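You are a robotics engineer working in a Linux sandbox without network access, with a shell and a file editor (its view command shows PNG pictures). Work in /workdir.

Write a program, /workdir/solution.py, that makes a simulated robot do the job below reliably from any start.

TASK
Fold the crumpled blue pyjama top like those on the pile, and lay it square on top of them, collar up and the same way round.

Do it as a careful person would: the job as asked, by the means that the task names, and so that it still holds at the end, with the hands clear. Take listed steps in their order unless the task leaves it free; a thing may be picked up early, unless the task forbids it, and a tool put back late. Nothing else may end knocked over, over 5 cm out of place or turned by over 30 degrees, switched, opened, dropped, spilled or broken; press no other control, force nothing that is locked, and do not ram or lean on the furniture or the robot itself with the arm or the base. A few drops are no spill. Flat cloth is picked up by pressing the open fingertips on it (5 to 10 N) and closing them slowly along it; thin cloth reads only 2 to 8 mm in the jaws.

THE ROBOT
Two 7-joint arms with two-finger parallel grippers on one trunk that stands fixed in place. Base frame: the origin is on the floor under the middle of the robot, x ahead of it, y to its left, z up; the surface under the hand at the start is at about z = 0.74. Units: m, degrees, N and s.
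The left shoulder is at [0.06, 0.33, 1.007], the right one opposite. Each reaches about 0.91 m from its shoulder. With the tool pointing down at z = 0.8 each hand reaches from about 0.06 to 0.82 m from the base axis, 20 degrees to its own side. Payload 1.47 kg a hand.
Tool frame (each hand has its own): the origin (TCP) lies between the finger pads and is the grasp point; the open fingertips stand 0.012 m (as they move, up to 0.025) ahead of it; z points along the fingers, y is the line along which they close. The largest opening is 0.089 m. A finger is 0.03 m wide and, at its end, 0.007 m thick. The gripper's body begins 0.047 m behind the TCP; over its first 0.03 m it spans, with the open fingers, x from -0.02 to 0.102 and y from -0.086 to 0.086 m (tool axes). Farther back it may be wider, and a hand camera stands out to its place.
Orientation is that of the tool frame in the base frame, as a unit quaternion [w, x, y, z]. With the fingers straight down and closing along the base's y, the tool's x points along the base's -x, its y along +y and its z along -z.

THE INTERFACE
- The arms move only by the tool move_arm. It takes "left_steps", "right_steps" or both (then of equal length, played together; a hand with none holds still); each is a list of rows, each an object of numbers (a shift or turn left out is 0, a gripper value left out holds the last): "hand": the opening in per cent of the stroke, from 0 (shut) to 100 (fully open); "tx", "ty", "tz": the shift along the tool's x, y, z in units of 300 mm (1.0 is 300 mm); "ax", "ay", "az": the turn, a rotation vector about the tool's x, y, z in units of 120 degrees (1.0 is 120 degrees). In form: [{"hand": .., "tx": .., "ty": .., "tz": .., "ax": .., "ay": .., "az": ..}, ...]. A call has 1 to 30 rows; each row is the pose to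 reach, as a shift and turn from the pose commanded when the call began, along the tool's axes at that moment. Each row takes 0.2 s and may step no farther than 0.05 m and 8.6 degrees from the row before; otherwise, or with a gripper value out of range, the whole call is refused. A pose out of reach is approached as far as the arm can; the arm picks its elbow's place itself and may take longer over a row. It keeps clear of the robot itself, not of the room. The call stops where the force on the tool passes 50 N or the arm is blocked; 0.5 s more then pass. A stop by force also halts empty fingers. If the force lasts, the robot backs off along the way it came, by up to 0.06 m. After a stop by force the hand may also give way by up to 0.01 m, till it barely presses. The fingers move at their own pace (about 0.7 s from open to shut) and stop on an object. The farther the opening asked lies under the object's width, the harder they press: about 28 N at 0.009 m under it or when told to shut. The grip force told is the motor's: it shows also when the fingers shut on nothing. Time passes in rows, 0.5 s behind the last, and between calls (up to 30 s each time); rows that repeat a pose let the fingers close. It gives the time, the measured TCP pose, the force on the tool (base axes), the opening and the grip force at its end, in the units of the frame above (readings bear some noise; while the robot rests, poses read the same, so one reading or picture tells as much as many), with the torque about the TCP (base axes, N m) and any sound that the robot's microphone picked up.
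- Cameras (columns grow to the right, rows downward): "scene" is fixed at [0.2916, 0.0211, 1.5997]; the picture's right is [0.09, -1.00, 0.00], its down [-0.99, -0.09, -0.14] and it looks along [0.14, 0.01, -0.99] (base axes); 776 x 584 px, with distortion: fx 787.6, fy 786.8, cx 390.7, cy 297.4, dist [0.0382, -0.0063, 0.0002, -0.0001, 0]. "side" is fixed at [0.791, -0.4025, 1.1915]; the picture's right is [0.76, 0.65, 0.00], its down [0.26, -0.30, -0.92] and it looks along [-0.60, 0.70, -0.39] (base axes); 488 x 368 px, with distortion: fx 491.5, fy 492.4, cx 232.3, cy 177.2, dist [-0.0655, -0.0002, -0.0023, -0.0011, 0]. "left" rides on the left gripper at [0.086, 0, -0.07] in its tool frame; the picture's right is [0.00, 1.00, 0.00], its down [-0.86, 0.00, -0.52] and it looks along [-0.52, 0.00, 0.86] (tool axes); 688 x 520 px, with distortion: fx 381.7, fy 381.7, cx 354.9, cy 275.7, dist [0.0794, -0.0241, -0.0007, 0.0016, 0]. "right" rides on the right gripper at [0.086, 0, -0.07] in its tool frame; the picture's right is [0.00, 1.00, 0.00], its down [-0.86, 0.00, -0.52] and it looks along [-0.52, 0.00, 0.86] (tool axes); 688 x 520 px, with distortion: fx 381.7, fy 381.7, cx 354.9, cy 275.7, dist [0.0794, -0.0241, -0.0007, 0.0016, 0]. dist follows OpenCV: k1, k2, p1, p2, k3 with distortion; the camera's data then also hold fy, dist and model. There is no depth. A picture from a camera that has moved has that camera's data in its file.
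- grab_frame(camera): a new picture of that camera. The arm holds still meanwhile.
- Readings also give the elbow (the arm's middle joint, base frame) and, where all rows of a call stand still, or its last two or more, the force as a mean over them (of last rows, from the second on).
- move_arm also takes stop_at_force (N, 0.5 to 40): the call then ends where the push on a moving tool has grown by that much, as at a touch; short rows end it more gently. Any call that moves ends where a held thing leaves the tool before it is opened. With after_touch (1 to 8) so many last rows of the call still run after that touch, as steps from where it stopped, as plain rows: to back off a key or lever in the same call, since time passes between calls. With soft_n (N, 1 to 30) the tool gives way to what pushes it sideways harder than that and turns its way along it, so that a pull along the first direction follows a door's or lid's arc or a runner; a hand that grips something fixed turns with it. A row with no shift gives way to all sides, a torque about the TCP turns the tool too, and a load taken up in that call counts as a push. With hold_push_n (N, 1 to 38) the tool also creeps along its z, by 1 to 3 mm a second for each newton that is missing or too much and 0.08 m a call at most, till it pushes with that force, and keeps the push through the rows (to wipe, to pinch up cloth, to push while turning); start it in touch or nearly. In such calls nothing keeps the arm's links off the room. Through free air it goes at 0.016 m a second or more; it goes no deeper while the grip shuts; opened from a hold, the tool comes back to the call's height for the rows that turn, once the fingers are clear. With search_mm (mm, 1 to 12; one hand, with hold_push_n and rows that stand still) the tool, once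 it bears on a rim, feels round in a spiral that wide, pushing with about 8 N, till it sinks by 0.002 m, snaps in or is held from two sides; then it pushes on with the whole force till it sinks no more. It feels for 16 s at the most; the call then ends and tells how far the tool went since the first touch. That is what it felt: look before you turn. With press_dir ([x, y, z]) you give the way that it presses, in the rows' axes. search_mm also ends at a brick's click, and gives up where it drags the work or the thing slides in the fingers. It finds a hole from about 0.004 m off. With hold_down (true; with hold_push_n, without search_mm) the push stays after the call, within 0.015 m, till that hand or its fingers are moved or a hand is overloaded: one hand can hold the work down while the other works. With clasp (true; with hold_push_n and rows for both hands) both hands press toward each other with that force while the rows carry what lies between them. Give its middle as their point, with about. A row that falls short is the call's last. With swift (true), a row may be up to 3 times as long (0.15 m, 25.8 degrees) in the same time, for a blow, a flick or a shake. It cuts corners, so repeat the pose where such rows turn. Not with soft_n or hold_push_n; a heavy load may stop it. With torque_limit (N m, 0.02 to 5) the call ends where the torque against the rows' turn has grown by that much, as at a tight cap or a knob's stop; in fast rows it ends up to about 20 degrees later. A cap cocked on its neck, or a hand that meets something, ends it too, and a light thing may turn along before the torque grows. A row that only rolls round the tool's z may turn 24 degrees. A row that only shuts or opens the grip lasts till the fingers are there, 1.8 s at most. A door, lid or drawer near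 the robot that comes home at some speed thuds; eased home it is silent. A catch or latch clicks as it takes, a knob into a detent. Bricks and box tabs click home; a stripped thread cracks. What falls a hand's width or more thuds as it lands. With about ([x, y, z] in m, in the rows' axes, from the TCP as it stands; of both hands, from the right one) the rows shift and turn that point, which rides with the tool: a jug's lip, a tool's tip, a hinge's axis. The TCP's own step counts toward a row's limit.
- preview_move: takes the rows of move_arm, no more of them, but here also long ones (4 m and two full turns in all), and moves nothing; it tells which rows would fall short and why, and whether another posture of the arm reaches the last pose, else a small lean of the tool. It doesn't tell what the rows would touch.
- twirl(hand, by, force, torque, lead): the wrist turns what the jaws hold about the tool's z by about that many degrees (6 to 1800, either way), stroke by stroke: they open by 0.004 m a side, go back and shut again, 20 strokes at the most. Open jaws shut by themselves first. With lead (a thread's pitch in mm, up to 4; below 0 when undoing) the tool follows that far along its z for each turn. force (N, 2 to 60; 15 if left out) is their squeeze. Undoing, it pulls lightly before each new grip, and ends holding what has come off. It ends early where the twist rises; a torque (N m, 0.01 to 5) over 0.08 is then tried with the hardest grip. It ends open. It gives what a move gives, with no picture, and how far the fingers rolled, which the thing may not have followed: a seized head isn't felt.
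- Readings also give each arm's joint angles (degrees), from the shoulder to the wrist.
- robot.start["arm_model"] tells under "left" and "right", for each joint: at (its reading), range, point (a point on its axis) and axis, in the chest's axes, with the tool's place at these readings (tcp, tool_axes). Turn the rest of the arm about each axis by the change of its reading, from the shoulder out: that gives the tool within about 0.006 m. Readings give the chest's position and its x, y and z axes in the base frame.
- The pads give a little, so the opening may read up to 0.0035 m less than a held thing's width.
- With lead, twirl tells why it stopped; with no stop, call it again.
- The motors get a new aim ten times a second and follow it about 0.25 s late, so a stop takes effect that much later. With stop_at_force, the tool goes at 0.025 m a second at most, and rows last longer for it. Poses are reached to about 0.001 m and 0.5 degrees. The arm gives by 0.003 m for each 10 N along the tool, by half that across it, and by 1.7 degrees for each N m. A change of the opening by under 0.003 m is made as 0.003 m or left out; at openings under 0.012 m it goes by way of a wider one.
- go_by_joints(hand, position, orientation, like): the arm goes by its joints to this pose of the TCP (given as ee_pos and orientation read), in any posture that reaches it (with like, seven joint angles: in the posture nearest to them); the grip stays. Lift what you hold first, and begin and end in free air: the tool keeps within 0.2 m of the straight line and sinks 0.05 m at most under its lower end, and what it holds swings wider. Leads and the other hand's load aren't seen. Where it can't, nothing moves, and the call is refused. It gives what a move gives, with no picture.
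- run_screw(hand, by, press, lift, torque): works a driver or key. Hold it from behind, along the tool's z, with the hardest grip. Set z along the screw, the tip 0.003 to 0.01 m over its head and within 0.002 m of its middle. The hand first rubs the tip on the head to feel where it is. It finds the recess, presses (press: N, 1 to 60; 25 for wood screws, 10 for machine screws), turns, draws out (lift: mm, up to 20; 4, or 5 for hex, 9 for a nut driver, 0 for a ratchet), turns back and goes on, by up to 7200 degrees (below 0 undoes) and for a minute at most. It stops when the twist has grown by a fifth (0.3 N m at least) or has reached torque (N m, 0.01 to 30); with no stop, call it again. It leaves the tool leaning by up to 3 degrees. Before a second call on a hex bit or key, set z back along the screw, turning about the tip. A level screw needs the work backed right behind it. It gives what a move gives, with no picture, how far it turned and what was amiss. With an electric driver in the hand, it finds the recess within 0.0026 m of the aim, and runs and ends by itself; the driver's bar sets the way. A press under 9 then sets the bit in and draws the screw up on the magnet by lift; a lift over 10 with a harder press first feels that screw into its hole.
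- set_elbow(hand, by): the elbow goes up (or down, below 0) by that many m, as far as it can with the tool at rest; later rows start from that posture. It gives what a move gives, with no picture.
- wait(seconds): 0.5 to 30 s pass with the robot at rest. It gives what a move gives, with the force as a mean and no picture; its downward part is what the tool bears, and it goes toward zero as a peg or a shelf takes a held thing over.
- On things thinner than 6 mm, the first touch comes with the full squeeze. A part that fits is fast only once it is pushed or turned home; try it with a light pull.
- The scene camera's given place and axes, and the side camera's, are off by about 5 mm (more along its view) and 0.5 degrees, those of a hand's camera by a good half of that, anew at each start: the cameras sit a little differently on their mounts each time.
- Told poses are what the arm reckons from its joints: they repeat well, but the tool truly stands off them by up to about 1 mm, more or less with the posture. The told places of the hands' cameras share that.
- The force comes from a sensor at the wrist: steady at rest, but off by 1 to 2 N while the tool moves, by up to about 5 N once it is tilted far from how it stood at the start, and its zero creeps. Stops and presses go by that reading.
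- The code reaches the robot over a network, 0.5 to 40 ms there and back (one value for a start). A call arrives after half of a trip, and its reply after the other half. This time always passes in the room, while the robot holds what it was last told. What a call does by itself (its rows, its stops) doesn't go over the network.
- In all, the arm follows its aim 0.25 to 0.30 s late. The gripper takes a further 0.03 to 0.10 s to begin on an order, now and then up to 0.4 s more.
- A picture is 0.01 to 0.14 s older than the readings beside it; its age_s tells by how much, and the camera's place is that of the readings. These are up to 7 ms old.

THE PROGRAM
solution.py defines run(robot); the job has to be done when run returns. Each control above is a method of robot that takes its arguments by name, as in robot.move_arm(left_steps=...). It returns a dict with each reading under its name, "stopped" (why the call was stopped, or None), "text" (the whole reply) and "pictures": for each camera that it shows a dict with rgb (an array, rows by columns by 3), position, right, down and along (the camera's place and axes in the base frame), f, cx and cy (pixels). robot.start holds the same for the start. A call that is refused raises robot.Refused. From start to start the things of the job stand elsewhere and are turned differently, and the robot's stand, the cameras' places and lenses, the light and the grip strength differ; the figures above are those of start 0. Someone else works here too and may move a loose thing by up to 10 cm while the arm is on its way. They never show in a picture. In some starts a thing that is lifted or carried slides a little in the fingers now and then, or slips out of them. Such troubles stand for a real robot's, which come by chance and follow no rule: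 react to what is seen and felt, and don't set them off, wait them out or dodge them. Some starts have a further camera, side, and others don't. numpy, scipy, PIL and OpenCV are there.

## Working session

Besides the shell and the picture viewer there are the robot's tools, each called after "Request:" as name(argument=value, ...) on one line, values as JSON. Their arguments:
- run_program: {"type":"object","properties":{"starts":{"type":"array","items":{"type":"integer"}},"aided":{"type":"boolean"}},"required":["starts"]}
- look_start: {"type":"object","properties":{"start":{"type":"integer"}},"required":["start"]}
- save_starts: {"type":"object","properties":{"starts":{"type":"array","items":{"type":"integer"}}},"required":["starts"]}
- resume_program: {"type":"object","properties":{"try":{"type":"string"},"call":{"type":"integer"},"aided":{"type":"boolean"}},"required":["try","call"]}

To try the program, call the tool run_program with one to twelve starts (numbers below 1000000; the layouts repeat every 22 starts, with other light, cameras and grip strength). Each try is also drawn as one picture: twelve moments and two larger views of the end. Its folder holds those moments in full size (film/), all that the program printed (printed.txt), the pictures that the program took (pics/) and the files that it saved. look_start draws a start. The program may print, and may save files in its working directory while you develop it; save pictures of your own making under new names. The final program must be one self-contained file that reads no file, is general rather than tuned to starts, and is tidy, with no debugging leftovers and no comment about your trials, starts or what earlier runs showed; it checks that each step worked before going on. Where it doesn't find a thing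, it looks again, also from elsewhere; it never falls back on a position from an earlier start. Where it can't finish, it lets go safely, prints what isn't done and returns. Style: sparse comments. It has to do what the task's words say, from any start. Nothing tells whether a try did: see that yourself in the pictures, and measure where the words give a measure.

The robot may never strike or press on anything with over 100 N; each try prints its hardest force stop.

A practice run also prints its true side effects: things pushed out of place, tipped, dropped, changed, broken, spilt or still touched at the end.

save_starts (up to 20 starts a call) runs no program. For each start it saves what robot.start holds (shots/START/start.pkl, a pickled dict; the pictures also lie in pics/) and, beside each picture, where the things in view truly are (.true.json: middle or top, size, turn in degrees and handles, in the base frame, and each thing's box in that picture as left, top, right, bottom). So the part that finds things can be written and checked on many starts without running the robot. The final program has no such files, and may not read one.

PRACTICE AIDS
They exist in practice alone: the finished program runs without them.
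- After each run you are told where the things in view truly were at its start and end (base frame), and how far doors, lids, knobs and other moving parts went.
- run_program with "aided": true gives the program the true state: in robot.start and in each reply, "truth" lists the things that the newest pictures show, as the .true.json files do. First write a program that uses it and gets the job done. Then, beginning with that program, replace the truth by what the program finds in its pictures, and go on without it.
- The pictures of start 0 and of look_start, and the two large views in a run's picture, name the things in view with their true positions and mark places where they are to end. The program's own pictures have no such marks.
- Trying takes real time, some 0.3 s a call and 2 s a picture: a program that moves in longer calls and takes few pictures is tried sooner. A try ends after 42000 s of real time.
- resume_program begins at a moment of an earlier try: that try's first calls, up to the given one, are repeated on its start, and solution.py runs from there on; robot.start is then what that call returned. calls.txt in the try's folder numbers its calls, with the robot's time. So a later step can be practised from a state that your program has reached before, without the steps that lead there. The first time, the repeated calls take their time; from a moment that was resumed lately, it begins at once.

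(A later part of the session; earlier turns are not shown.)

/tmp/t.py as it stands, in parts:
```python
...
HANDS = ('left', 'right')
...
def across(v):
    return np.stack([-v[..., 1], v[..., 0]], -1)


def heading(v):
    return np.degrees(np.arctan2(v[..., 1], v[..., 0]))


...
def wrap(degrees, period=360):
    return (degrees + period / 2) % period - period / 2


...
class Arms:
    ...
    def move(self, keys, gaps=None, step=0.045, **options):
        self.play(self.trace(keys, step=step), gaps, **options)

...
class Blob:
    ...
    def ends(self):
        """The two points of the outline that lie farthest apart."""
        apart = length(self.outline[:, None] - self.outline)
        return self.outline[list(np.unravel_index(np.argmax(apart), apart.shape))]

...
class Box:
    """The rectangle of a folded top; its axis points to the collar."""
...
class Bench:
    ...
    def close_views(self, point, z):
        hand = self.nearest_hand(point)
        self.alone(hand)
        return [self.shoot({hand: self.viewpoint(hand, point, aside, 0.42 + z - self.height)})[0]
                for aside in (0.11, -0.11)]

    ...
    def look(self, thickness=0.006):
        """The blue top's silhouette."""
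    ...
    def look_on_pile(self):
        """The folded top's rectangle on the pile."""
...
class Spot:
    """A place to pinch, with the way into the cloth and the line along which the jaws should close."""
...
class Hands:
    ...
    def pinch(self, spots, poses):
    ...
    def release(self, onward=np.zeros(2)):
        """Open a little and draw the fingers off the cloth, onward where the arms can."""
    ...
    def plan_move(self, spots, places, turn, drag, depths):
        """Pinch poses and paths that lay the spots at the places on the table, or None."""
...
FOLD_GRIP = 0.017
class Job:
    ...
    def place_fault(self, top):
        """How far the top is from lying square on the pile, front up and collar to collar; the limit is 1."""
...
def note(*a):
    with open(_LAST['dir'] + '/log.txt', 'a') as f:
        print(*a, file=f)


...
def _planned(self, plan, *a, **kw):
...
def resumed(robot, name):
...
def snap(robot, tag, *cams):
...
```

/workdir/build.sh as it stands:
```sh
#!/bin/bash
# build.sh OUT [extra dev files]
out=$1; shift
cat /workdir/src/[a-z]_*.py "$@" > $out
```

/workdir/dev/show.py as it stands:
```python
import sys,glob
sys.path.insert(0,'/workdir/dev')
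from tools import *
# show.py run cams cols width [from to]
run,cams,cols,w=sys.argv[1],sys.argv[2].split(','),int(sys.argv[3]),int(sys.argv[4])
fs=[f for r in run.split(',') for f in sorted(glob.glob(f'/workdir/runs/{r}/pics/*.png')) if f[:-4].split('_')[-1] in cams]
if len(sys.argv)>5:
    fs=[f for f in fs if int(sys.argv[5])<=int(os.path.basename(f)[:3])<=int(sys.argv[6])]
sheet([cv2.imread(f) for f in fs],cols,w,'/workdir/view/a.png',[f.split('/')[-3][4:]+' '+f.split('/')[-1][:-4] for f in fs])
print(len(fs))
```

View /workdir/view/a.png

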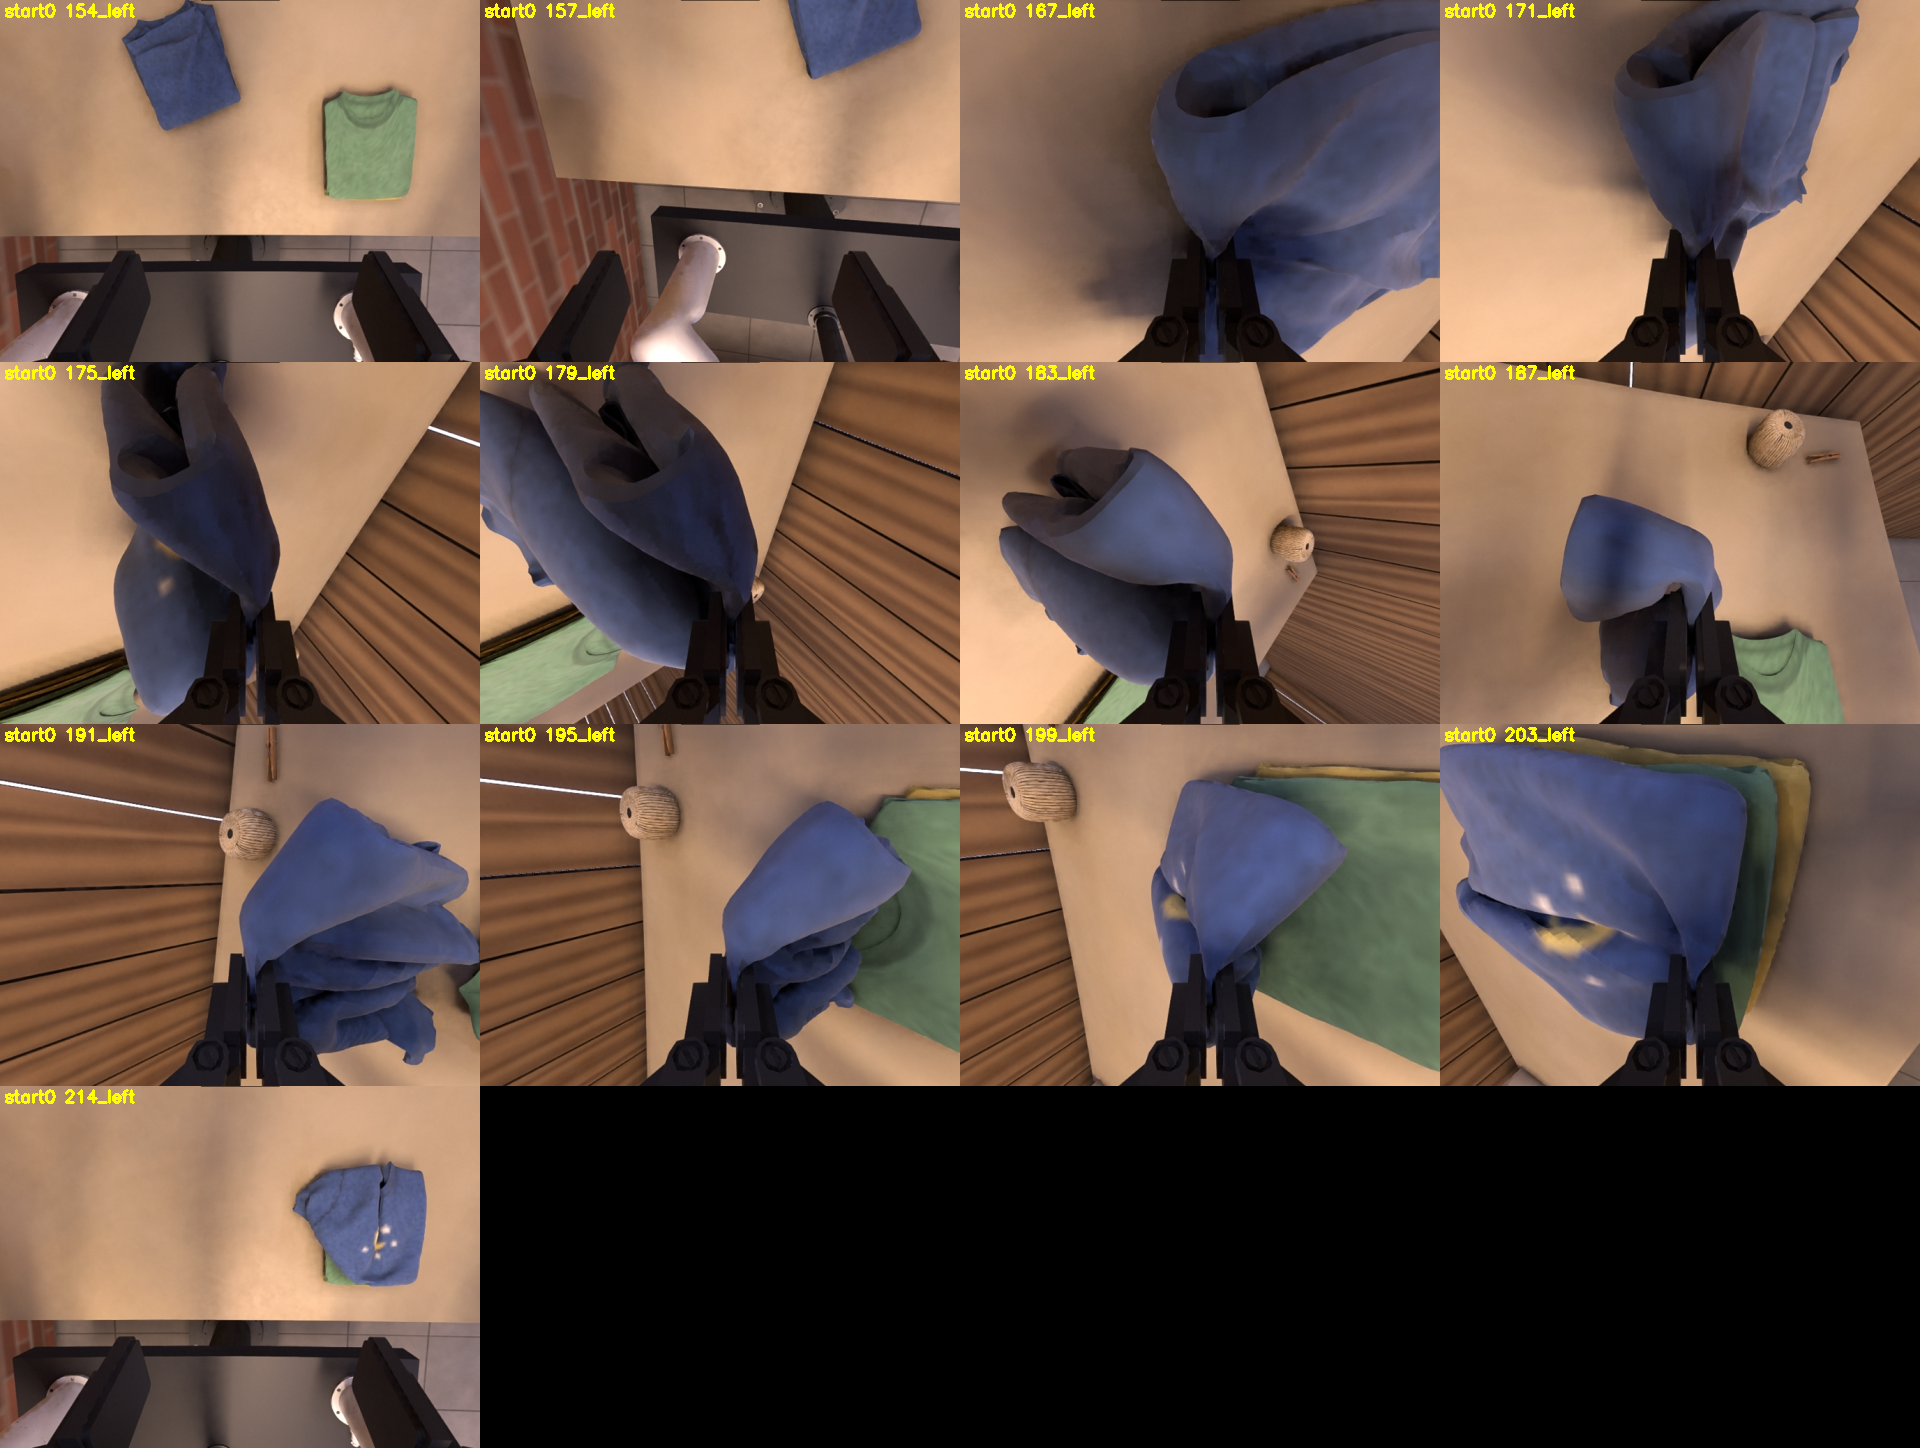

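```bash
cd /workdir; cat > dev/r2.py <<'E'


def experiment(robot):
    job, axis = resumed(robot, '011_start0')
    arms, bench, hands = job.arms, job.bench, job.hands
    bundle = Box(bench.look(0.014), axis)
    pile, hand = bench.pile, 'right'
    spot = Spot(bundle.place(0.006 - bundle.length / 2), bundle.axis, bundle.axis, care=5, thickness=0.012, opening=0.05, roll=24)
    yaw = heading(bundle.axis) + 90
    turn = wrap(heading(pile.axis) - heading(bundle.axis) + 180) - 360
    pose = np.r_[spot.point, bench.height + 0.01, yaw, 20 * bundle.axis]
    hands.pinch({hand: spot}, {hand: pose})
    p = arms.pose(hand)
    a = bundle.axis
    up = lambda d, z, roll: np.r_[p[:2] + d * a, bench.height + z, yaw, roll * a]
    for keys in ([up(0.005, 0.05, 8), up(0.03, 0.11, 0)], [up(0.07, 0.17, 0), up(0.09, 0.23, 0)], [up(0.09, 0.27, 0)]):
        arms.move({hand: keys})
        snap(robot, 'lift', hand, 'side')
    place = pile.place(FOLD_GRIP - bundle.length / 2)
    at = lambda d, z, roll: np.r_[place + d * pile.axis, bench.pile_height + z, yaw + turn, roll * pile.axis]
    arms.move({hand: [at(0.21, 0.22, 0)]})
    snap(robot, 'top', hand, 'scene')
    for keys in ([at(0.18, 0.17, 0), at(0.11, 0.125, 0)], [at(0.05, 0.075, 5)], [at(0.0, 0.026, 20)]):
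        arms.move({hand: keys})
        snap(robot, 'down', hand, 'scene')
    hands.release(-pile.axis)
    job.place_fault(bench.look_on_pile())
E
./build.sh /tmp/t.py dev/debug.py dev/rs.py dev/r2.py; cp /tmp/t.py solution.py
```

```text
(no output)
```

Request:
resume_program(try="011_start0", call=121, aided=true)

```text
start 0: the program ran to its end; ended at 253 s after 48 calls; force stops 0; side effects: none; picture: runs/013_start0/film.png
truly, at the start (base frame, m): blue pyjama top middle [0.495, 0.055, 0.766], its own corners (two of the hem, then the upper outer ends) [[0.513, 0.049, 0.741], [0.477, 0.105, 0.741], [0.453, 0.141, 0.745], [0.564, -0.016, 0.741]], the middle of its top edge [0.49, 0.17, 0.741], 24% lying open; folded green pyjama top middle [0.451, -0.315, 0.771], turned -89.0 degrees; folded yellow pyjama top middle [0.45, -0.323, 0.75], turned -91.0 degrees
truly, at the end (base frame, m): blue pyjama top middle [0.455, -0.312, 0.795], its own corners (two of the hem, then the upper outer ends) [[0.531, -0.236, 0.795], [0.519, -0.358, 0.786], [0.471, -0.388, 0.806], [0.503, -0.186, 0.741]], the middle of its top edge [0.546, -0.305, 0.783], 29% lying open
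```

```bash
cd /workdir; cat runs/013_start0/log.txt | grep -v 'truth' | cut -c1-150; python dev/show.py 013_start0 right 4 480
```

```text
   #1 204.1s r7 move5 L [0.461, 0.35, 1.186] F[0.5, 0.2, -0.2] g88.8 q[45, -14, -39, 92, -9, 99, 6] 
   #2 205.7s r14 move5 R [0.386, -0.202, 1.105] F[0.1, -0.3, 0.4] g88.8 q[7, -18, 15, 111, -2, 93, 21] 
   #4 208.0s r24 move5 R [0.387, -0.428, 1.106] F[0.2, -0.2, -0.1] g88.8 q[-5, -18, -12, 110, 1, 96, -16] 
   #6 211.7s r39 move10 L [0.377, -0.069, 1.242] F[0.1, 0.2, -1.1] g88.8 q[59, 2, 1, 73, -19, 92, 58] R [0.388, -0.378, 1.243] F[0.2, -0.2, -0.2] g88.
FOUND pile pics 4 z 0.780 area 0.0346 centre [0.445, -0.316] long [0.246]
BOX centre [0.447, -0.316] axis 1.6 w 0.172 l 0.208 fill 0.97 spill 0.002
   #9 215.1s r52 move7 L [0.398, 0.193, 1.24] F[0.2, 0.1, -0.1] g88.8 q[55, -18, -18, 89, -18, 104, 33] R [0.394, -0.07, 1.236] F[-0.2, 0.1, -0.3] g88
FOUND blue top pics 2 z 0.754 area 0.0361 centre [0.609, 0.063] long [0.253]
BOX centre [0.612, 0.064] axis 19.1 w 0.179 l 0.211 fill 0.96 spill 0.004
   #12 217.9s r63 move4 L [0.461, 0.351, 1.184] F[0.2, -0.2, -0.2] g88.8 q[50, -16, -42, 92, -11, 99, 7] 
   #13 222.2s r77 move15 R [0.509, 0.03, 0.884] F[-0.2, -0.2, -0.2] g49.9 q[17, 16, 23, 118, -26, 30, -48] 
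   #14 223.2s r81 move2 R [0.509, 0.029, 0.834] F[-0.2, -0.1, 0.0] g49.9 q[20, 21, 19, 119, -34, 24, -42] 
   #15 224.3s r98 move3 R [0.511, 0.029, 0.773] F[0.0, -0.1, 0.0] g49.9 q[25, 29, 12, 118, -42, 17, -34] 
   #16 225.1s r118 move1 R [0.511, 0.029, 0.771] F[-1.0, -1.0, 3.2] g49.9 q[25, 30, 12, 118, -42, 17, -34] 
   #17 225.8s r140 move1 R [0.511, 0.029, 0.771] F[-1.8, -2.0, 5.6] g50.4 q[25, 30, 12, 118, -42, 17, -34] 
   #18 227.3s r193 move5 R [0.533, 0.036, 0.766] F[-1.6, -0.7, 3.1] g7.6 q[24, 33, 13, 113, -41, 18, -37] 
   #19 228.7s r250 move4 R [0.569, 0.049, 0.873] F[0.3, 0.0, -1.0] g3.9 q[16, 40, 27, 79, -19, 64, -61] 
PICS lift 21
   #22 230.1s r309 move4 R [0.624, 0.067, 0.995] F[-0.2, 0.5, -1.3] g3.9 q[22, 46, 26, 49, -19, 81, -66] 
PICS lift 24
   #25 231.1s r349 move2 R [0.622, 0.065, 1.034] F[-0.2, -0.1, -1.1] g3.9 q[20, 40, 27, 55, -19, 77, -65] 
PICS lift 27
   #28 237.1s r550 move27 R [0.575, -0.273, 1.026] F[0.1, 0.2, -0.9] g3.7 q[4, 5, 2, 101, -1, 70, 48] 
PICS top 30
   #31 239.5s r646 move9 R [0.468, -0.316, 0.93] F[0.1, 0.0, -0.7] g3.7 q[3, -9, 0, 133, 0, 55, 90] 
PICS down 33
   #34 240.5s r690 move2 R [0.407, -0.317, 0.88] F[0.0, 0.2, -0.5] g3.7 q[2, -18, 0, 151, 0, 44, 90] 
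PICS down 36
   #37 241.5s r737 move2 R [0.36, -0.319, 0.832] F[0.6, 0.1, -0.1] g3.7 q[2, -17, 0, 159, 0, 40, 91] 
PICS down 39
   #40 243.5s r793 move6 R [0.31, -0.32, 0.929] F[0.5, 0.3, 0.3] g22.8 q[2, -17, 0, 140, 0, 84, 90] 
   #41 244.3s r796 move1 L [0.461, 0.35, 1.185] F[0.5, -0.4, -0.2] g88.8 q[50, -15, -43, 91, -10, 99, 7] 
   #42 247.4s r806 move13 R [0.385, -0.202, 1.118] F[0.1, 0.0, -0.5] g88.3 q[19, -17, 5, 109, -5, 96, 24] 
   #44 249.0s r815 move5 R [0.387, -0.431, 1.116] F[0.7, 0.0, -0.3] g88.3 q[6, -18, -22, 107, 0, 98, -14] 
   #46 252.5s r831 move10 L [0.377, -0.068, 1.241] F[0.0, -0.2, -1.1] g88.8 q[62, 2, -1, 73, -20, 92, 58] R [0.385, -0.444, 1.244] F[0.2, 0.0, -0.3] g
FOUND blue top pics 4 z 0.792 area 0.0411 centre [0.457, -0.308] long [0.28]
BOX centre [0.453, -0.312] axis 19.1 w 0.191 l 0.248 fill 0.87 spill 0.025
   place fault 4.52 off [0.006, 0.004] 17.5 out [0.011, 0.054] in [0.027, 0.04] motif [-0.015, 0.002]
END 252.5 {'name': 'blue pyjama top', 'centre': [0.455, -0.312, 0.795], 'corners': [[0.56, -0.386, 0.789], [0.525, -0.179, 0.752], [0.349, -0.284, 0.8
15
```

View /workdir/view/a.png

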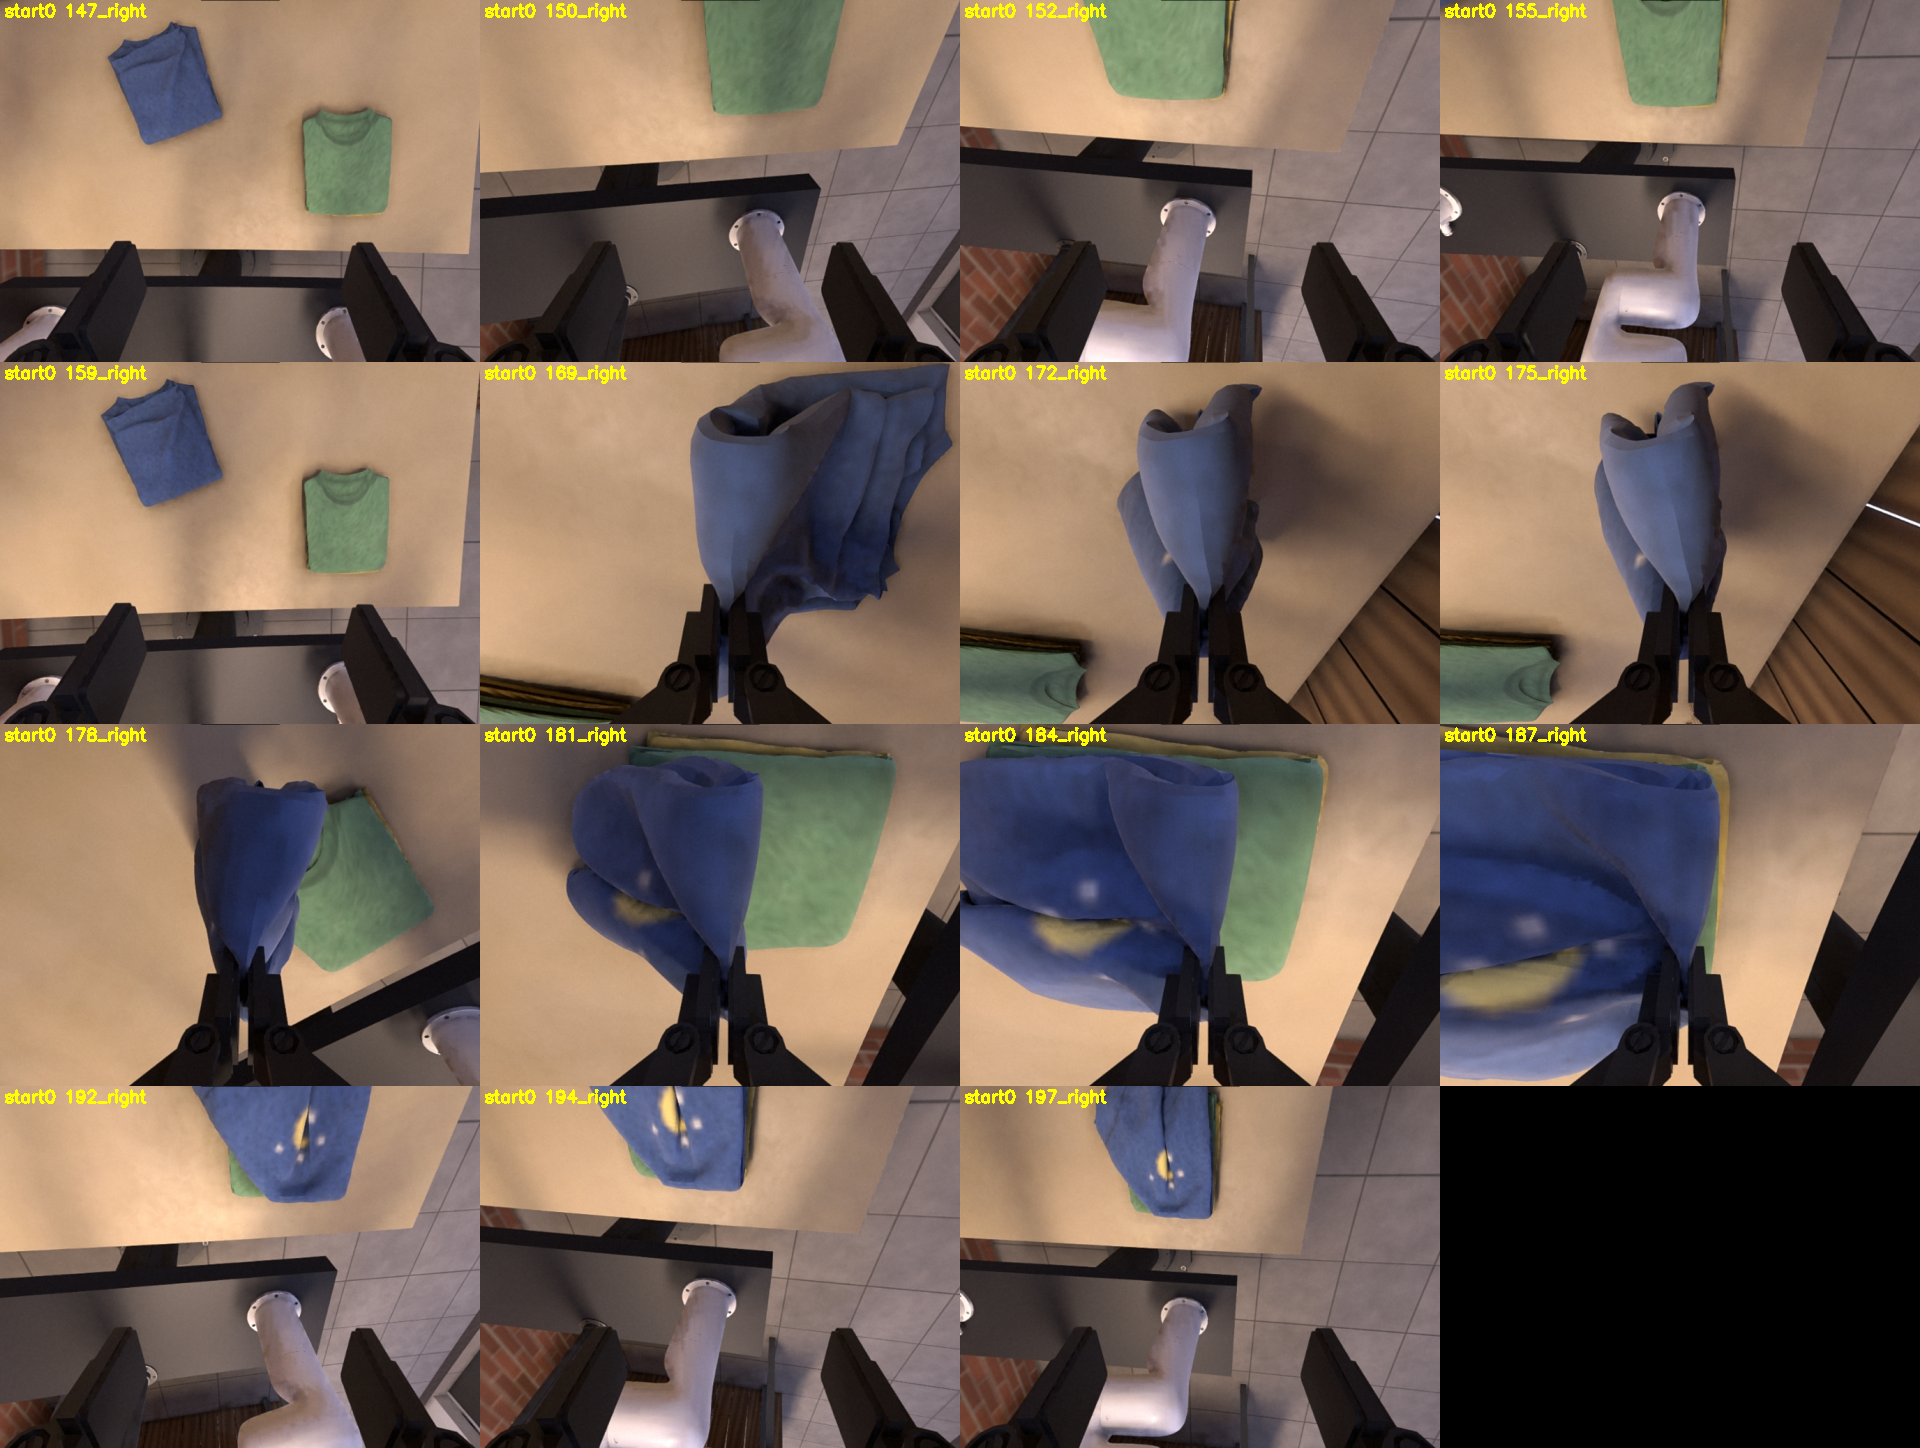

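```bash
cd /workdir; cat > dev/r3.py <<'E'


def two_hand_flip(job, bundle, centre, axis, robot, flip=True):
    arms, bench, hands = job.arms, job.bench, job.hands
    half = bundle.width / 2 - 0.022
    spots = [Spot(bundle.place(0.006 - bundle.length / 2, s * half), bundle.axis, bundle.axis, care=2, thickness=0.012, opening=0.05, roll=24) for s in (1, -1)]
    places = [centre + (FOLD_GRIP - bundle.length / 2) * axis + (-s if flip else s) * half * across(axis) for s in (1, -1)]
    turn = wrap(heading(places[0] - places[1]) - heading(spots[0].point - spots[1].point))
    plans = [hands.plan_move(dict(zip(hs, spots)), dict(zip(hs, places)), turn, -axis, dict.fromkeys(HANDS, bundle.length - 0.03)) for hs in (HANDS, HANDS[::-1])]
    plan = min(filter(None, plans), key=lambda p: p.cost)
    _planned(hands, plan)
    hands.pinch(plan.spots, plan.poses)
    arms.move({h: k[:2] for h, k in plan.keys.items()})
    snap(robot, 'up', 'side', 'scene', 'left', 'right')
    arms.move({h: k[2:] for h, k in plan.keys.items()})
    snap(robot, 'top', 'side', 'scene')
    arms.move({h: [e] for h, e in plan.ends.items()})
    hands.release(plan.onward)
    bench.middle = centre


def side_drag(job, bundle, robot, lift=0.085):
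    arms, bench, hands, hand = job.arms, job.bench, job.hands, 'right'
    inward = across(bundle.axis) * np.sign(across(bundle.axis)[1])
    spot = Spot(bundle.centre + (0.006 - bundle.width / 2) * inward, inward, inward, care=5, thickness=0.012, opening=0.05, roll=24)
    yaw = heading(inward) - 90
    hands.pinch({hand: spot}, {hand: np.r_[spot.point, bench.height + 0.01, yaw, 12 * inward]})
    p = arms.pose(hand)
    left = across(bench.pile.axis)
    place = bench.pile.centre + (FOLD_GRIP - bundle.width / 2) * left
    y2 = heading(left) - 90
    at = lambda d, z, roll: np.r_[place + d * left, bench.height + z, y2, roll * left]
    for keys in ([np.r_[p[:2] + 0.015 * inward, bench.height + lift, yaw, 20 * inward]], [at(0.13, lift + 0.015, 20)], [at(0.03, lift + 0.01, 25)], [at(0.0, 0.068, 30)]):
        arms.move({hand: keys})
        snap(robot, 'drag', hand, 'scene')
    hands.release(-left)


def experiment(robot):
    job, axis = resumed(robot, '011_start0')
    arms, bench, hands = job.arms, job.bench, job.hands
    bundle = Box(bench.look(0.014), axis)
    two_hand_flip(job, bundle, bench.pile.place(0, 0.26), -bench.pile.axis, robot)
    bundle = Box(bench.look(0.014), -bench.pile.axis)
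    note('FLIPPED at call', robot.calls)
    bench.close_views(bundle.centre, 0.755)
    side_drag(job, bundle, robot)
    job.place_fault(bench.look_on_pile())
E
./build.sh /tmp/t.py dev/debug.py dev/rs.py dev/r3.py; cp /tmp/t.py solution.py
cat > /tmp/chk.py <<'E'
import sys; sys.path.insert(0,'/tmp'); sys.path.insert(0,'/workdir/dev')
E
sed -n 1,60p dev/plansim.py
```

```text
"""Planner-only run: ideal outcomes of each hold, exact plans for every step."""
import sys,pickle,time,json,os
os.environ['OMP_NUM_THREADS']='1';os.environ['OPENBLAS_NUM_THREADS']='1'
sys.path.insert(0,'/tmp')
from lib import *
cv2.setNumThreads(1)
PILES=[(.45,-.315),(.55,-.065),(.5,-.365),(.4,-.365),(.55,-.315),(.55,-.265),(.5,-.365),(.6,-.215),(.5,-.365),(.6,-.665),(.4,-.365),(.6,-.065),(.7,-.115),(.4,-.365),(.6,-.115),(.55,-.415),(.6,-.365),(.55,-.315),(.55,-.315),(.5,-.265),(.45,-.515),(.55,-.615)]
X,Y=np.meshgrid(MAP_X,MAP_Y,indexing='ij'); P=np.stack([X,Y],-1)
class R:
    start=pickle.load(open('/workdir/shots/0/start.pkl','rb'))
def poly(p):
    m=np.zeros(X.shape,np.uint8); cv2.fillPoly(m,[np.int32(np.round(to_cells(p)*16))],1,shift=4); return m>0
def make(k):
    job=Job(R); b=job.bench; px,py=PILES[k]
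    b.edge=px-0.197; b.pile_height=0.781; b.sides=(py-0.275,min(py+1.025,0.8))
    b.surface=(X<b.edge+0.7)&(Y>b.sides[0])&(Y<b.sides[1])&~((X>b.edge+0.5)&(Y>py+0.68))|(X<b.edge+0.02)
    b.roomy=signed_distance(b.surface)
    for h,s in zip(HANDS,b.sides[::-1]): job.arms.elbow_room[h]=max(ELBOW_ROOM,SIDE[h]*(s-job.arms.shoulder[h][1]))
    m=(abs(X-px)<0.106)&(abs(Y-py)<0.087); b.note_pile(m); b.pile=Box(Blob(m,b.edge),way(0))
    return job
def blob_of(job,c,t,front,kind,tuck=0.045):
    own=turned(P-c,-t); d=pattern_distance(own)<0
    if kind=='C': d=(d|(pattern_distance(mirrored(own,way(90),0.1))<0))&(own[...,1]<0.1)
    if kind=='H': d&=abs(own[...,0])+0.15*(own[...,1]-0.113)<0.241-tuck
    b=Blob(d&(X>job.bench.edge),job.bench.edge)
    if front and kind!='C': b.motif=c+turned(MOTIF,t)
    return b
def pose_after(job,plan,hang,c0):
    t=[heading(plan.onward)-heading(h.upward) for h in (hang,hang.flipped())]
    return t
def r(v): return np.round(v,2).tolist()
def folds(job,c,t,say):
    b=blob_of(job,c,t,False,'S'); fit=Fit.flat(b); hw=(job.size()[1]+TAPER)/2; out=[]
    for side in (1,-1):
        origin,upper=fit.place(np.c_[side*hw,[HEM_LINE,COLLAR_LINE]]); normal=-side*across(unit(upper-origin))
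        spots=job.flap_spots(fit,origin,normal,0.02); p=job.hands.plan_fold(spots,origin+SIDE_BULGE*normal,normal,0.015)
        out.append(f'side {p.cost:.1f}' if p and p.cost<10 else 'side ONE '+str([q and round(q.cost,1) for q in (job.hands.plan_fold([s],origin,normal,0.015) for s in spots)]))
    ax=way(fit.turn+90); crease=fit.place([0,-0.002]); p=job.plan_half(fit.place([0,HEM_LINE]),ax,0.161,crease)
    if not p: return out+['NO HALF']
    k=p.keys['left']; pull=(k[0][:2]-k[1][:2])@ax if len(k)==7 else 0
    out.append(f'half {p.cost:.1f} pull {pull:.2f}')
    m=crease-pull*ax; bl=Blob(poly([m+a*ax+s*across(ax) for a,s in ((-0.007,0.09),(0.217,0.09),(0.217,-0.09),(-0.007,-0.09))]),job.bench.edge)
    try: q=job.plan_carry(Box(bl,ax),np.zeros(3)); out.append(f'carry {list(q.poses)[0]} {q.cost:.1f}')
    except Trouble: out.append('NO CARRY')
    return out
def run(k,front,noise=0.0,seed=0,say=print):
    rng=np.random.default_rng(seed); job=make(k); sp=job.spreader; b=job.bench; o=Outlook(job.arms,b,job.hands)
    c=b.workplace; strip=Blob(poly(c+turned(STRIP,60)),b.edge); p=sp.plan_pair(o,strip,strip.ends())
    t=heading(p.onward)-90; c=np.mean([e[:2] for e in p.ends.values()],0)-0.1*p.onward; kind='C'; txt=[f'L{k} f{front} C{r(c)}@{t+90:.0f}']
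    job.hands.released=[e[:2] for e in p.ends.values()]
    for n in range(8):
        c=c+rng.normal(0,0.012*noise,2); t+=rng.normal(0,3*noise)
        names,p=sp.next_move(blob_of(job,c,t,front,kind),job.foldable); sp.moves.append(names)
        if names=='fold': say(' '.join(txt),'|',*folds(job,c,t,say),flush=True); return
        if names not in HOLDS: txt.append('UNTANGLE'); break
        own={h:turned(s.point-c,-t) for h,s in p.spots.items()}; e={h:v[:2] for h,v in p.ends.items()}
        up=HOLDS[names].upward; flip=np.sign(across(up)@(own['left']-own['right']))!=np.sign(across(p.onward)@(e['left']-e['right']))
        m=np.array([-1 if flip else 1,1]); t=heading(p.onward)-heading(up*m); c=(e['left']+e['right'])/2-turned(held_points(names).mean(0)*m,t)
        front^=int(flip); kind='H' if names==HEM else 'C' if names==CUFFS else 'S'; job.hands.released=list(e.values())
        txt.append(f"-{p.cost:.0f}-> {kind}{'fu' if front else 'dn'}{r(c)}@{wrap(t+90):.0f}")
```

Request:
resume_program(try="011_start0", call=121, aided=true)

```text
start 0: the program ran to its end; ended at 271 s after 65 calls; force stops 0; side effects: none; picture: runs/014_start0/film.png
truly, at the start (base frame, m): blue pyjama top middle [0.495, 0.055, 0.766], its own corners (two of the hem, then the upper outer ends) [[0.513, 0.049, 0.741], [0.477, 0.105, 0.741], [0.453, 0.141, 0.745], [0.564, -0.016, 0.741]], the middle of its top edge [0.49, 0.17, 0.741], 24% lying open; folded green pyjama top middle [0.451, -0.315, 0.771], turned -89.0 degrees; folded yellow pyjama top middle [0.45, -0.323, 0.75], turned -91.0 degrees
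truly, at the end (base frame, m): blue pyjama top middle [0.446, -0.259, 0.782], its own corners (two of the hem, then the upper outer ends) [[0.364, -0.167, 0.75], [0.42, -0.114, 0.752], [0.454, -0.138, 0.754], [0.394, -0.282, 0.783]], the middle of its top edge [0.343, -0.338, 0.783], 36% lying open
```

```bash
cd /workdir; cat runs/014_start0/log.txt | grep -v 'truth' | cut -c1-220 | tail -60; python dev/show.py 014_start0 right,left,scene 5 390 165 400
```

```text
   #1 204.1s r6 move5 L [0.461, 0.35, 1.186] F[0.5, 0.2, -0.2] g88.8 q[45, -14, -39, 92, -9, 99, 6] 
   #2 205.7s r12 move5 R [0.386, -0.202, 1.105] F[0.1, -0.3, 0.4] g88.8 q[7, -18, 15, 111, -2, 93, 21] 
   #4 208.0s r22 move5 R [0.387, -0.428, 1.106] F[0.2, -0.2, -0.1] g88.8 q[-5, -18, -12, 110, 1, 96, -16] 
   #6 211.7s r36 move10 L [0.377, -0.07, 1.243] F[0.2, -0.2, -1.1] g88.8 q[59, 3, 2, 73, -20, 92, 58] R [0.388, -0.378, 1.243] F[0.1, -0.1, -0.3] g88.8 q[-2, -17, -6, 87, 1, 110, -7] 
FOUND pile pics 4 z 0.780 area 0.0346 centre [0.445, -0.316] long [0.245]
BOX centre [0.447, -0.316] axis 1.6 w 0.172 l 0.210 fill 0.96 spill 0.002
   #9 215.1s r50 move7 L [0.399, 0.194, 1.238] F[0.1, 0.2, -0.3] g88.8 q[56, -18, -18, 90, -18, 104, 33] R [0.393, -0.071, 1.238] F[-0.1, 0.1, -0.4] g88.8 q[8, -21, 29, 97, -7, 83, 37] 
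FOUND blue top pics 2 z 0.754 area 0.0362 centre [0.609, 0.063] long [0.254]
BOX centre [0.613, 0.065] axis 19.2 w 0.179 l 0.212 fill 0.96 spill 0.005
ACT cost 2.6  L(0.496,0.096 109 23,8) R(0.541,-0.032 -71 8,13) -> L(0.527,0.013 92 -30,-1) R(0.530,-0.121 -88 -30,9) on 2 keys 4 r54
   #12 220.5s r74 move15 L [0.486, 0.094, 0.884] F[0.6, 0.2, -1.2] g49.9 q[38, 2, -4, 133, -35, 34, 171] R [0.536, -0.037, 0.882] F[0.0, 0.1, -0.2] g49.9 q[2, 16, 28, 118, 0, 33, 99] 
   #13 221.4s r79 move2 L [0.487, 0.092, 0.835] F[0.5, 0.1, -0.8] g49.9 q[51, 9, -18, 134, -37, 26, 175] R [0.538, -0.037, 0.831] F[-0.3, 0.2, -0.1] g49.9 q[4, 22, 26, 120, -3, 26, 101] 
   #14 222.6s r100 move3 L [0.488, 0.092, 0.775] F[0.5, 0.3, -1.0] g49.9 q[65, 21, -33, 134, -29, 16, 172] R [0.537, -0.038, 0.771] F[-0.1, 0.2, 0.4] g49.9 q[7, 29, 22, 120, -7, 18, 103] 
   #15 223.3s r121 move1 L [0.487, 0.092, 0.773] F[-1.9, 1.6, 3.3] g50.4 q[65, 21, -33, 134, -29, 15, 172] R [0.537, -0.038, 0.77] F[-1.6, -0.7, 5.6] g50.4 q[7, 29, 21, 120, -7, 18, 103] 
   #16 224.1s r141 move1 L [0.487, 0.092, 0.772] F[-2.4, 1.2, 4.1] g50.4 q[67, 22, -34, 135, -26, 14, 170] R [0.538, -0.038, 0.77] F[-2.2, -1.2, 7.3] g50.4 q[7, 29, 21, 120, -7, 18, 103] 
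   #17 224.8s r162 move1 L [0.487, 0.091, 0.771] F[-2.4, 1.2, 3.9] g50.8 q[69, 23, -36, 135, -24, 14, 168] R [0.538, -0.038, 0.77] F[-2.3, -1.0, 7.0] g50.4 q[7, 29, 21, 120, -7, 18, 103] 
   #18 225.6s r184 move1 L [0.486, 0.09, 0.77] F[-2.4, 0.5, 4.2] g50.8 q[69, 23, -36, 135, -24, 14, 168] R [0.538, -0.038, 0.77] F[-2.3, -1.2, 7.4] g50.4 q[7, 29, 21, 120, -7, 18, 103] 
   #19 227.1s r246 move5 L [0.511, 0.097, 0.769] F[-2.0, -1.3, 9.1] g8.0 q[69, 26, -38, 132, -14, 12, 159] R [0.561, -0.03, 0.77] F[-2.4, -0.6, 6.9] g7.1 q[7, 33, 22, 115, -9, 20, 104] 
   #20 229.1s r320 move6 L [0.513, 0.096, 0.976] F[-0.2, 0.0, -0.1] g6.9 q[56, 8, -31, 106, 4, 66, 132] R [0.565, -0.025, 0.976] F[0.6, 0.4, 0.7] g6.4 q[9, 45, 27, 54, 2, 99, 103] 
PICS up 24
   #25 231.3s r395 move8 L [0.276, 0.001, 0.983] F[0.8, 0.3, -0.1] g6.9 q[72, -15, -14, 129, -3, 65, 151] R [0.29, -0.127, 0.978] F[0.7, 0.4, 0.2] g6.4 q[-3, -18, 27, 131, 25, 88, 103] 
PICS top 27
   #28 233.4s r481 move7 L [0.54, 0.013, 0.789] F[0.9, -0.9, 0.2] g6.9 q[37, 58, -18, 60, 27, 92, 108] R [0.543, -0.124, 0.789] F[0.3, 0.8, -0.5] g6.4 q[0, 46, 22, 82, 1, 79, 107] 
   #29 236.6s r547 move6 L [0.596, 0.016, 0.892] F[0.6, -0.8, 0.9] g26.0 q[33, 53, -19, 50, 27, 96, 109] R [0.602, -0.123, 0.89] F[0.4, 0.1, -0.3] g26.5 q[3, 52, 21, 54, 1, 99, 108] 
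   #30 240.7s r562 move14 L [0.377, 0.079, 1.242] F[0.3, 0.1, -1.1] g88.3 q[59, -18, -8, 94, -19, 92, 48] R [0.385, -0.189, 1.244] F[0.0, 0.1, 0.0] g88.8 q[-7, -20, 25, 89, 0, 103, 17] 
FOUND blue top pics 2 z 0.754 area 0.0395 centre [0.442, -0.058] long [0.269]
BOX centre [0.44, -0.058] axis -178.8 w 0.179 l 0.231 fill 0.96 spill 0.005
FLIPPED at call 32
   #33 243.2s r573 move7 L [0.46, 0.351, 1.185] F[0.2, -0.3, -0.3] g88.3 q[53, -17, -44, 92, -11, 99, 8] 
   #34 245.1s r581 move7 R [0.372, 0.052, 1.08] F[-0.1, -0.1, -0.3] g88.8 q[-4, -12, 56, 110, -5, 64, 54] 
   #36 246.9s r589 move6 R [0.383, -0.163, 1.08] F[0.1, 0.2, 0.0] g88.8 q[-4, -20, 30, 115, 1, 87, 23] 
   #38 247.7s r593 move1 L [0.461, 0.349, 1.185] F[0.3, -0.1, -0.4] g88.3 q[53, -16, -44, 91, -11, 99, 7] 
   #39 250.2s r602 move5 R [0.442, -0.147, 0.881] F[0.0, 0.0, -0.1] g49.9 q[-2, -4, 24, 138, 19, 43, 6] 
   #40 251.2s r606 move2 R [0.442, -0.147, 0.83] F[0.2, 0.3, 0.2] g49.9 q[-2, 2, 24, 141, 18, 33, 5] 
   #41 252.3s r624 move3 R [0.442, -0.147, 0.769] F[-0.3, 0.2, 0.3] g49.9 q[-1, 12, 23, 142, 16, 23, 5] 
   #42 253.0s r653 move1 R [0.442, -0.147, 0.768] F[-2.1, -0.5, 4.9] g49.9 q[0, 13, 23, 142, 15, 22, 6] 
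   #43 253.8s r677 move1 R [0.442, -0.148, 0.768] F[-3.1, -1.2, 6.9] g50.4 q[0, 13, 23, 142, 15, 22, 6] 
   #44 255.3s r736 move5 R [0.444, -0.124, 0.77] F[-0.2, -3.4, 11.4] g6.4 q[2, 14, 22, 140, 13, 22, 10] 
   #45 256.8s r781 move2 R [0.441, -0.111, 0.843] F[0.0, 0.1, -0.2] g4.8 q[-4, 2, 28, 139, 31, 34, -2] 
PICS drag 47
   #48 258.2s r820 move4 R [0.446, -0.268, 0.863] F[0.2, 0.1, -0.6] g4.8 q[-15, -4, 15, 141, 29, 47, -22] 
PICS drag 50
   #51 259.4s r860 move3 R [0.449, -0.368, 0.857] F[0.4, 0.5, -0.4] g4.8 q[-23, 0, 6, 136, 28, 54, -38] 
PICS drag 53
   #54 260.2s r887 move1 R [0.45, -0.401, 0.83] F[0.4, 0.3, -0.1] g4.4 q[-26, 8, 3, 132, 32, 57, -47] 
PICS drag 56
   #57 262.3s r925 move6 R [0.451, -0.462, 0.931] F[0.2, -0.1, -0.2] g23.7 q[-30, 3, -1, 120, 26, 75, -44] 
   #58 263.1s r927 move1 L [0.46, 0.35, 1.185] F[0.5, 0.0, -0.2] g88.3 q[53, -16, -44, 92, -11, 99, 8] 
   #59 265.2s r932 move8 R [0.385, -0.203, 1.117] F[0.6, -0.3, -0.5] g88.8 q[-21, -23, 37, 109, 5, 96, 12] 
   #61 267.6s r937 move5 R [0.388, -0.428, 1.117] F[0.2, 0.3, -0.1] g88.8 q[-30, -16, 8, 107, 7, 99, -22] 
   #63 271.1s r946 move10 L [0.377, -0.069, 1.243] F[0.3, 0.2, -0.8] g88.3 q[64, 3, -3, 73, -20, 92, 58] R [0.386, -0.449, 1.244] F[0.0, 0.2, -0.1] g88.8 q[-34, -17, 5, 88, 10, 107, -25] 
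FOUND blue top pics 4 z 0.792 area 0.0488 centre [0.437, -0.265] long [0.337]
BOX centre [0.443, -0.259] axis 51.0 w 0.212 l 0.279 fill 0.83 spill 0.029
   place fault 10.85 off [-0.002, 0.058] 49.4 out [0.003, 0.13] in [0.103, 0.07] motif [-0.044, -0.059]
END 271.1 {'name': 'blue pyjama top', 'centre': [0.446, -0.259, 0.782], 'corners': [[0.531, -0.158, 0.761], [0.453, -0.092, 0.75], [0.371, -0.421, 0.781], [0.477, -0.4, 0.801]], 'top_z': 0.832, 'own_corners': [[0.364, -0
20
```

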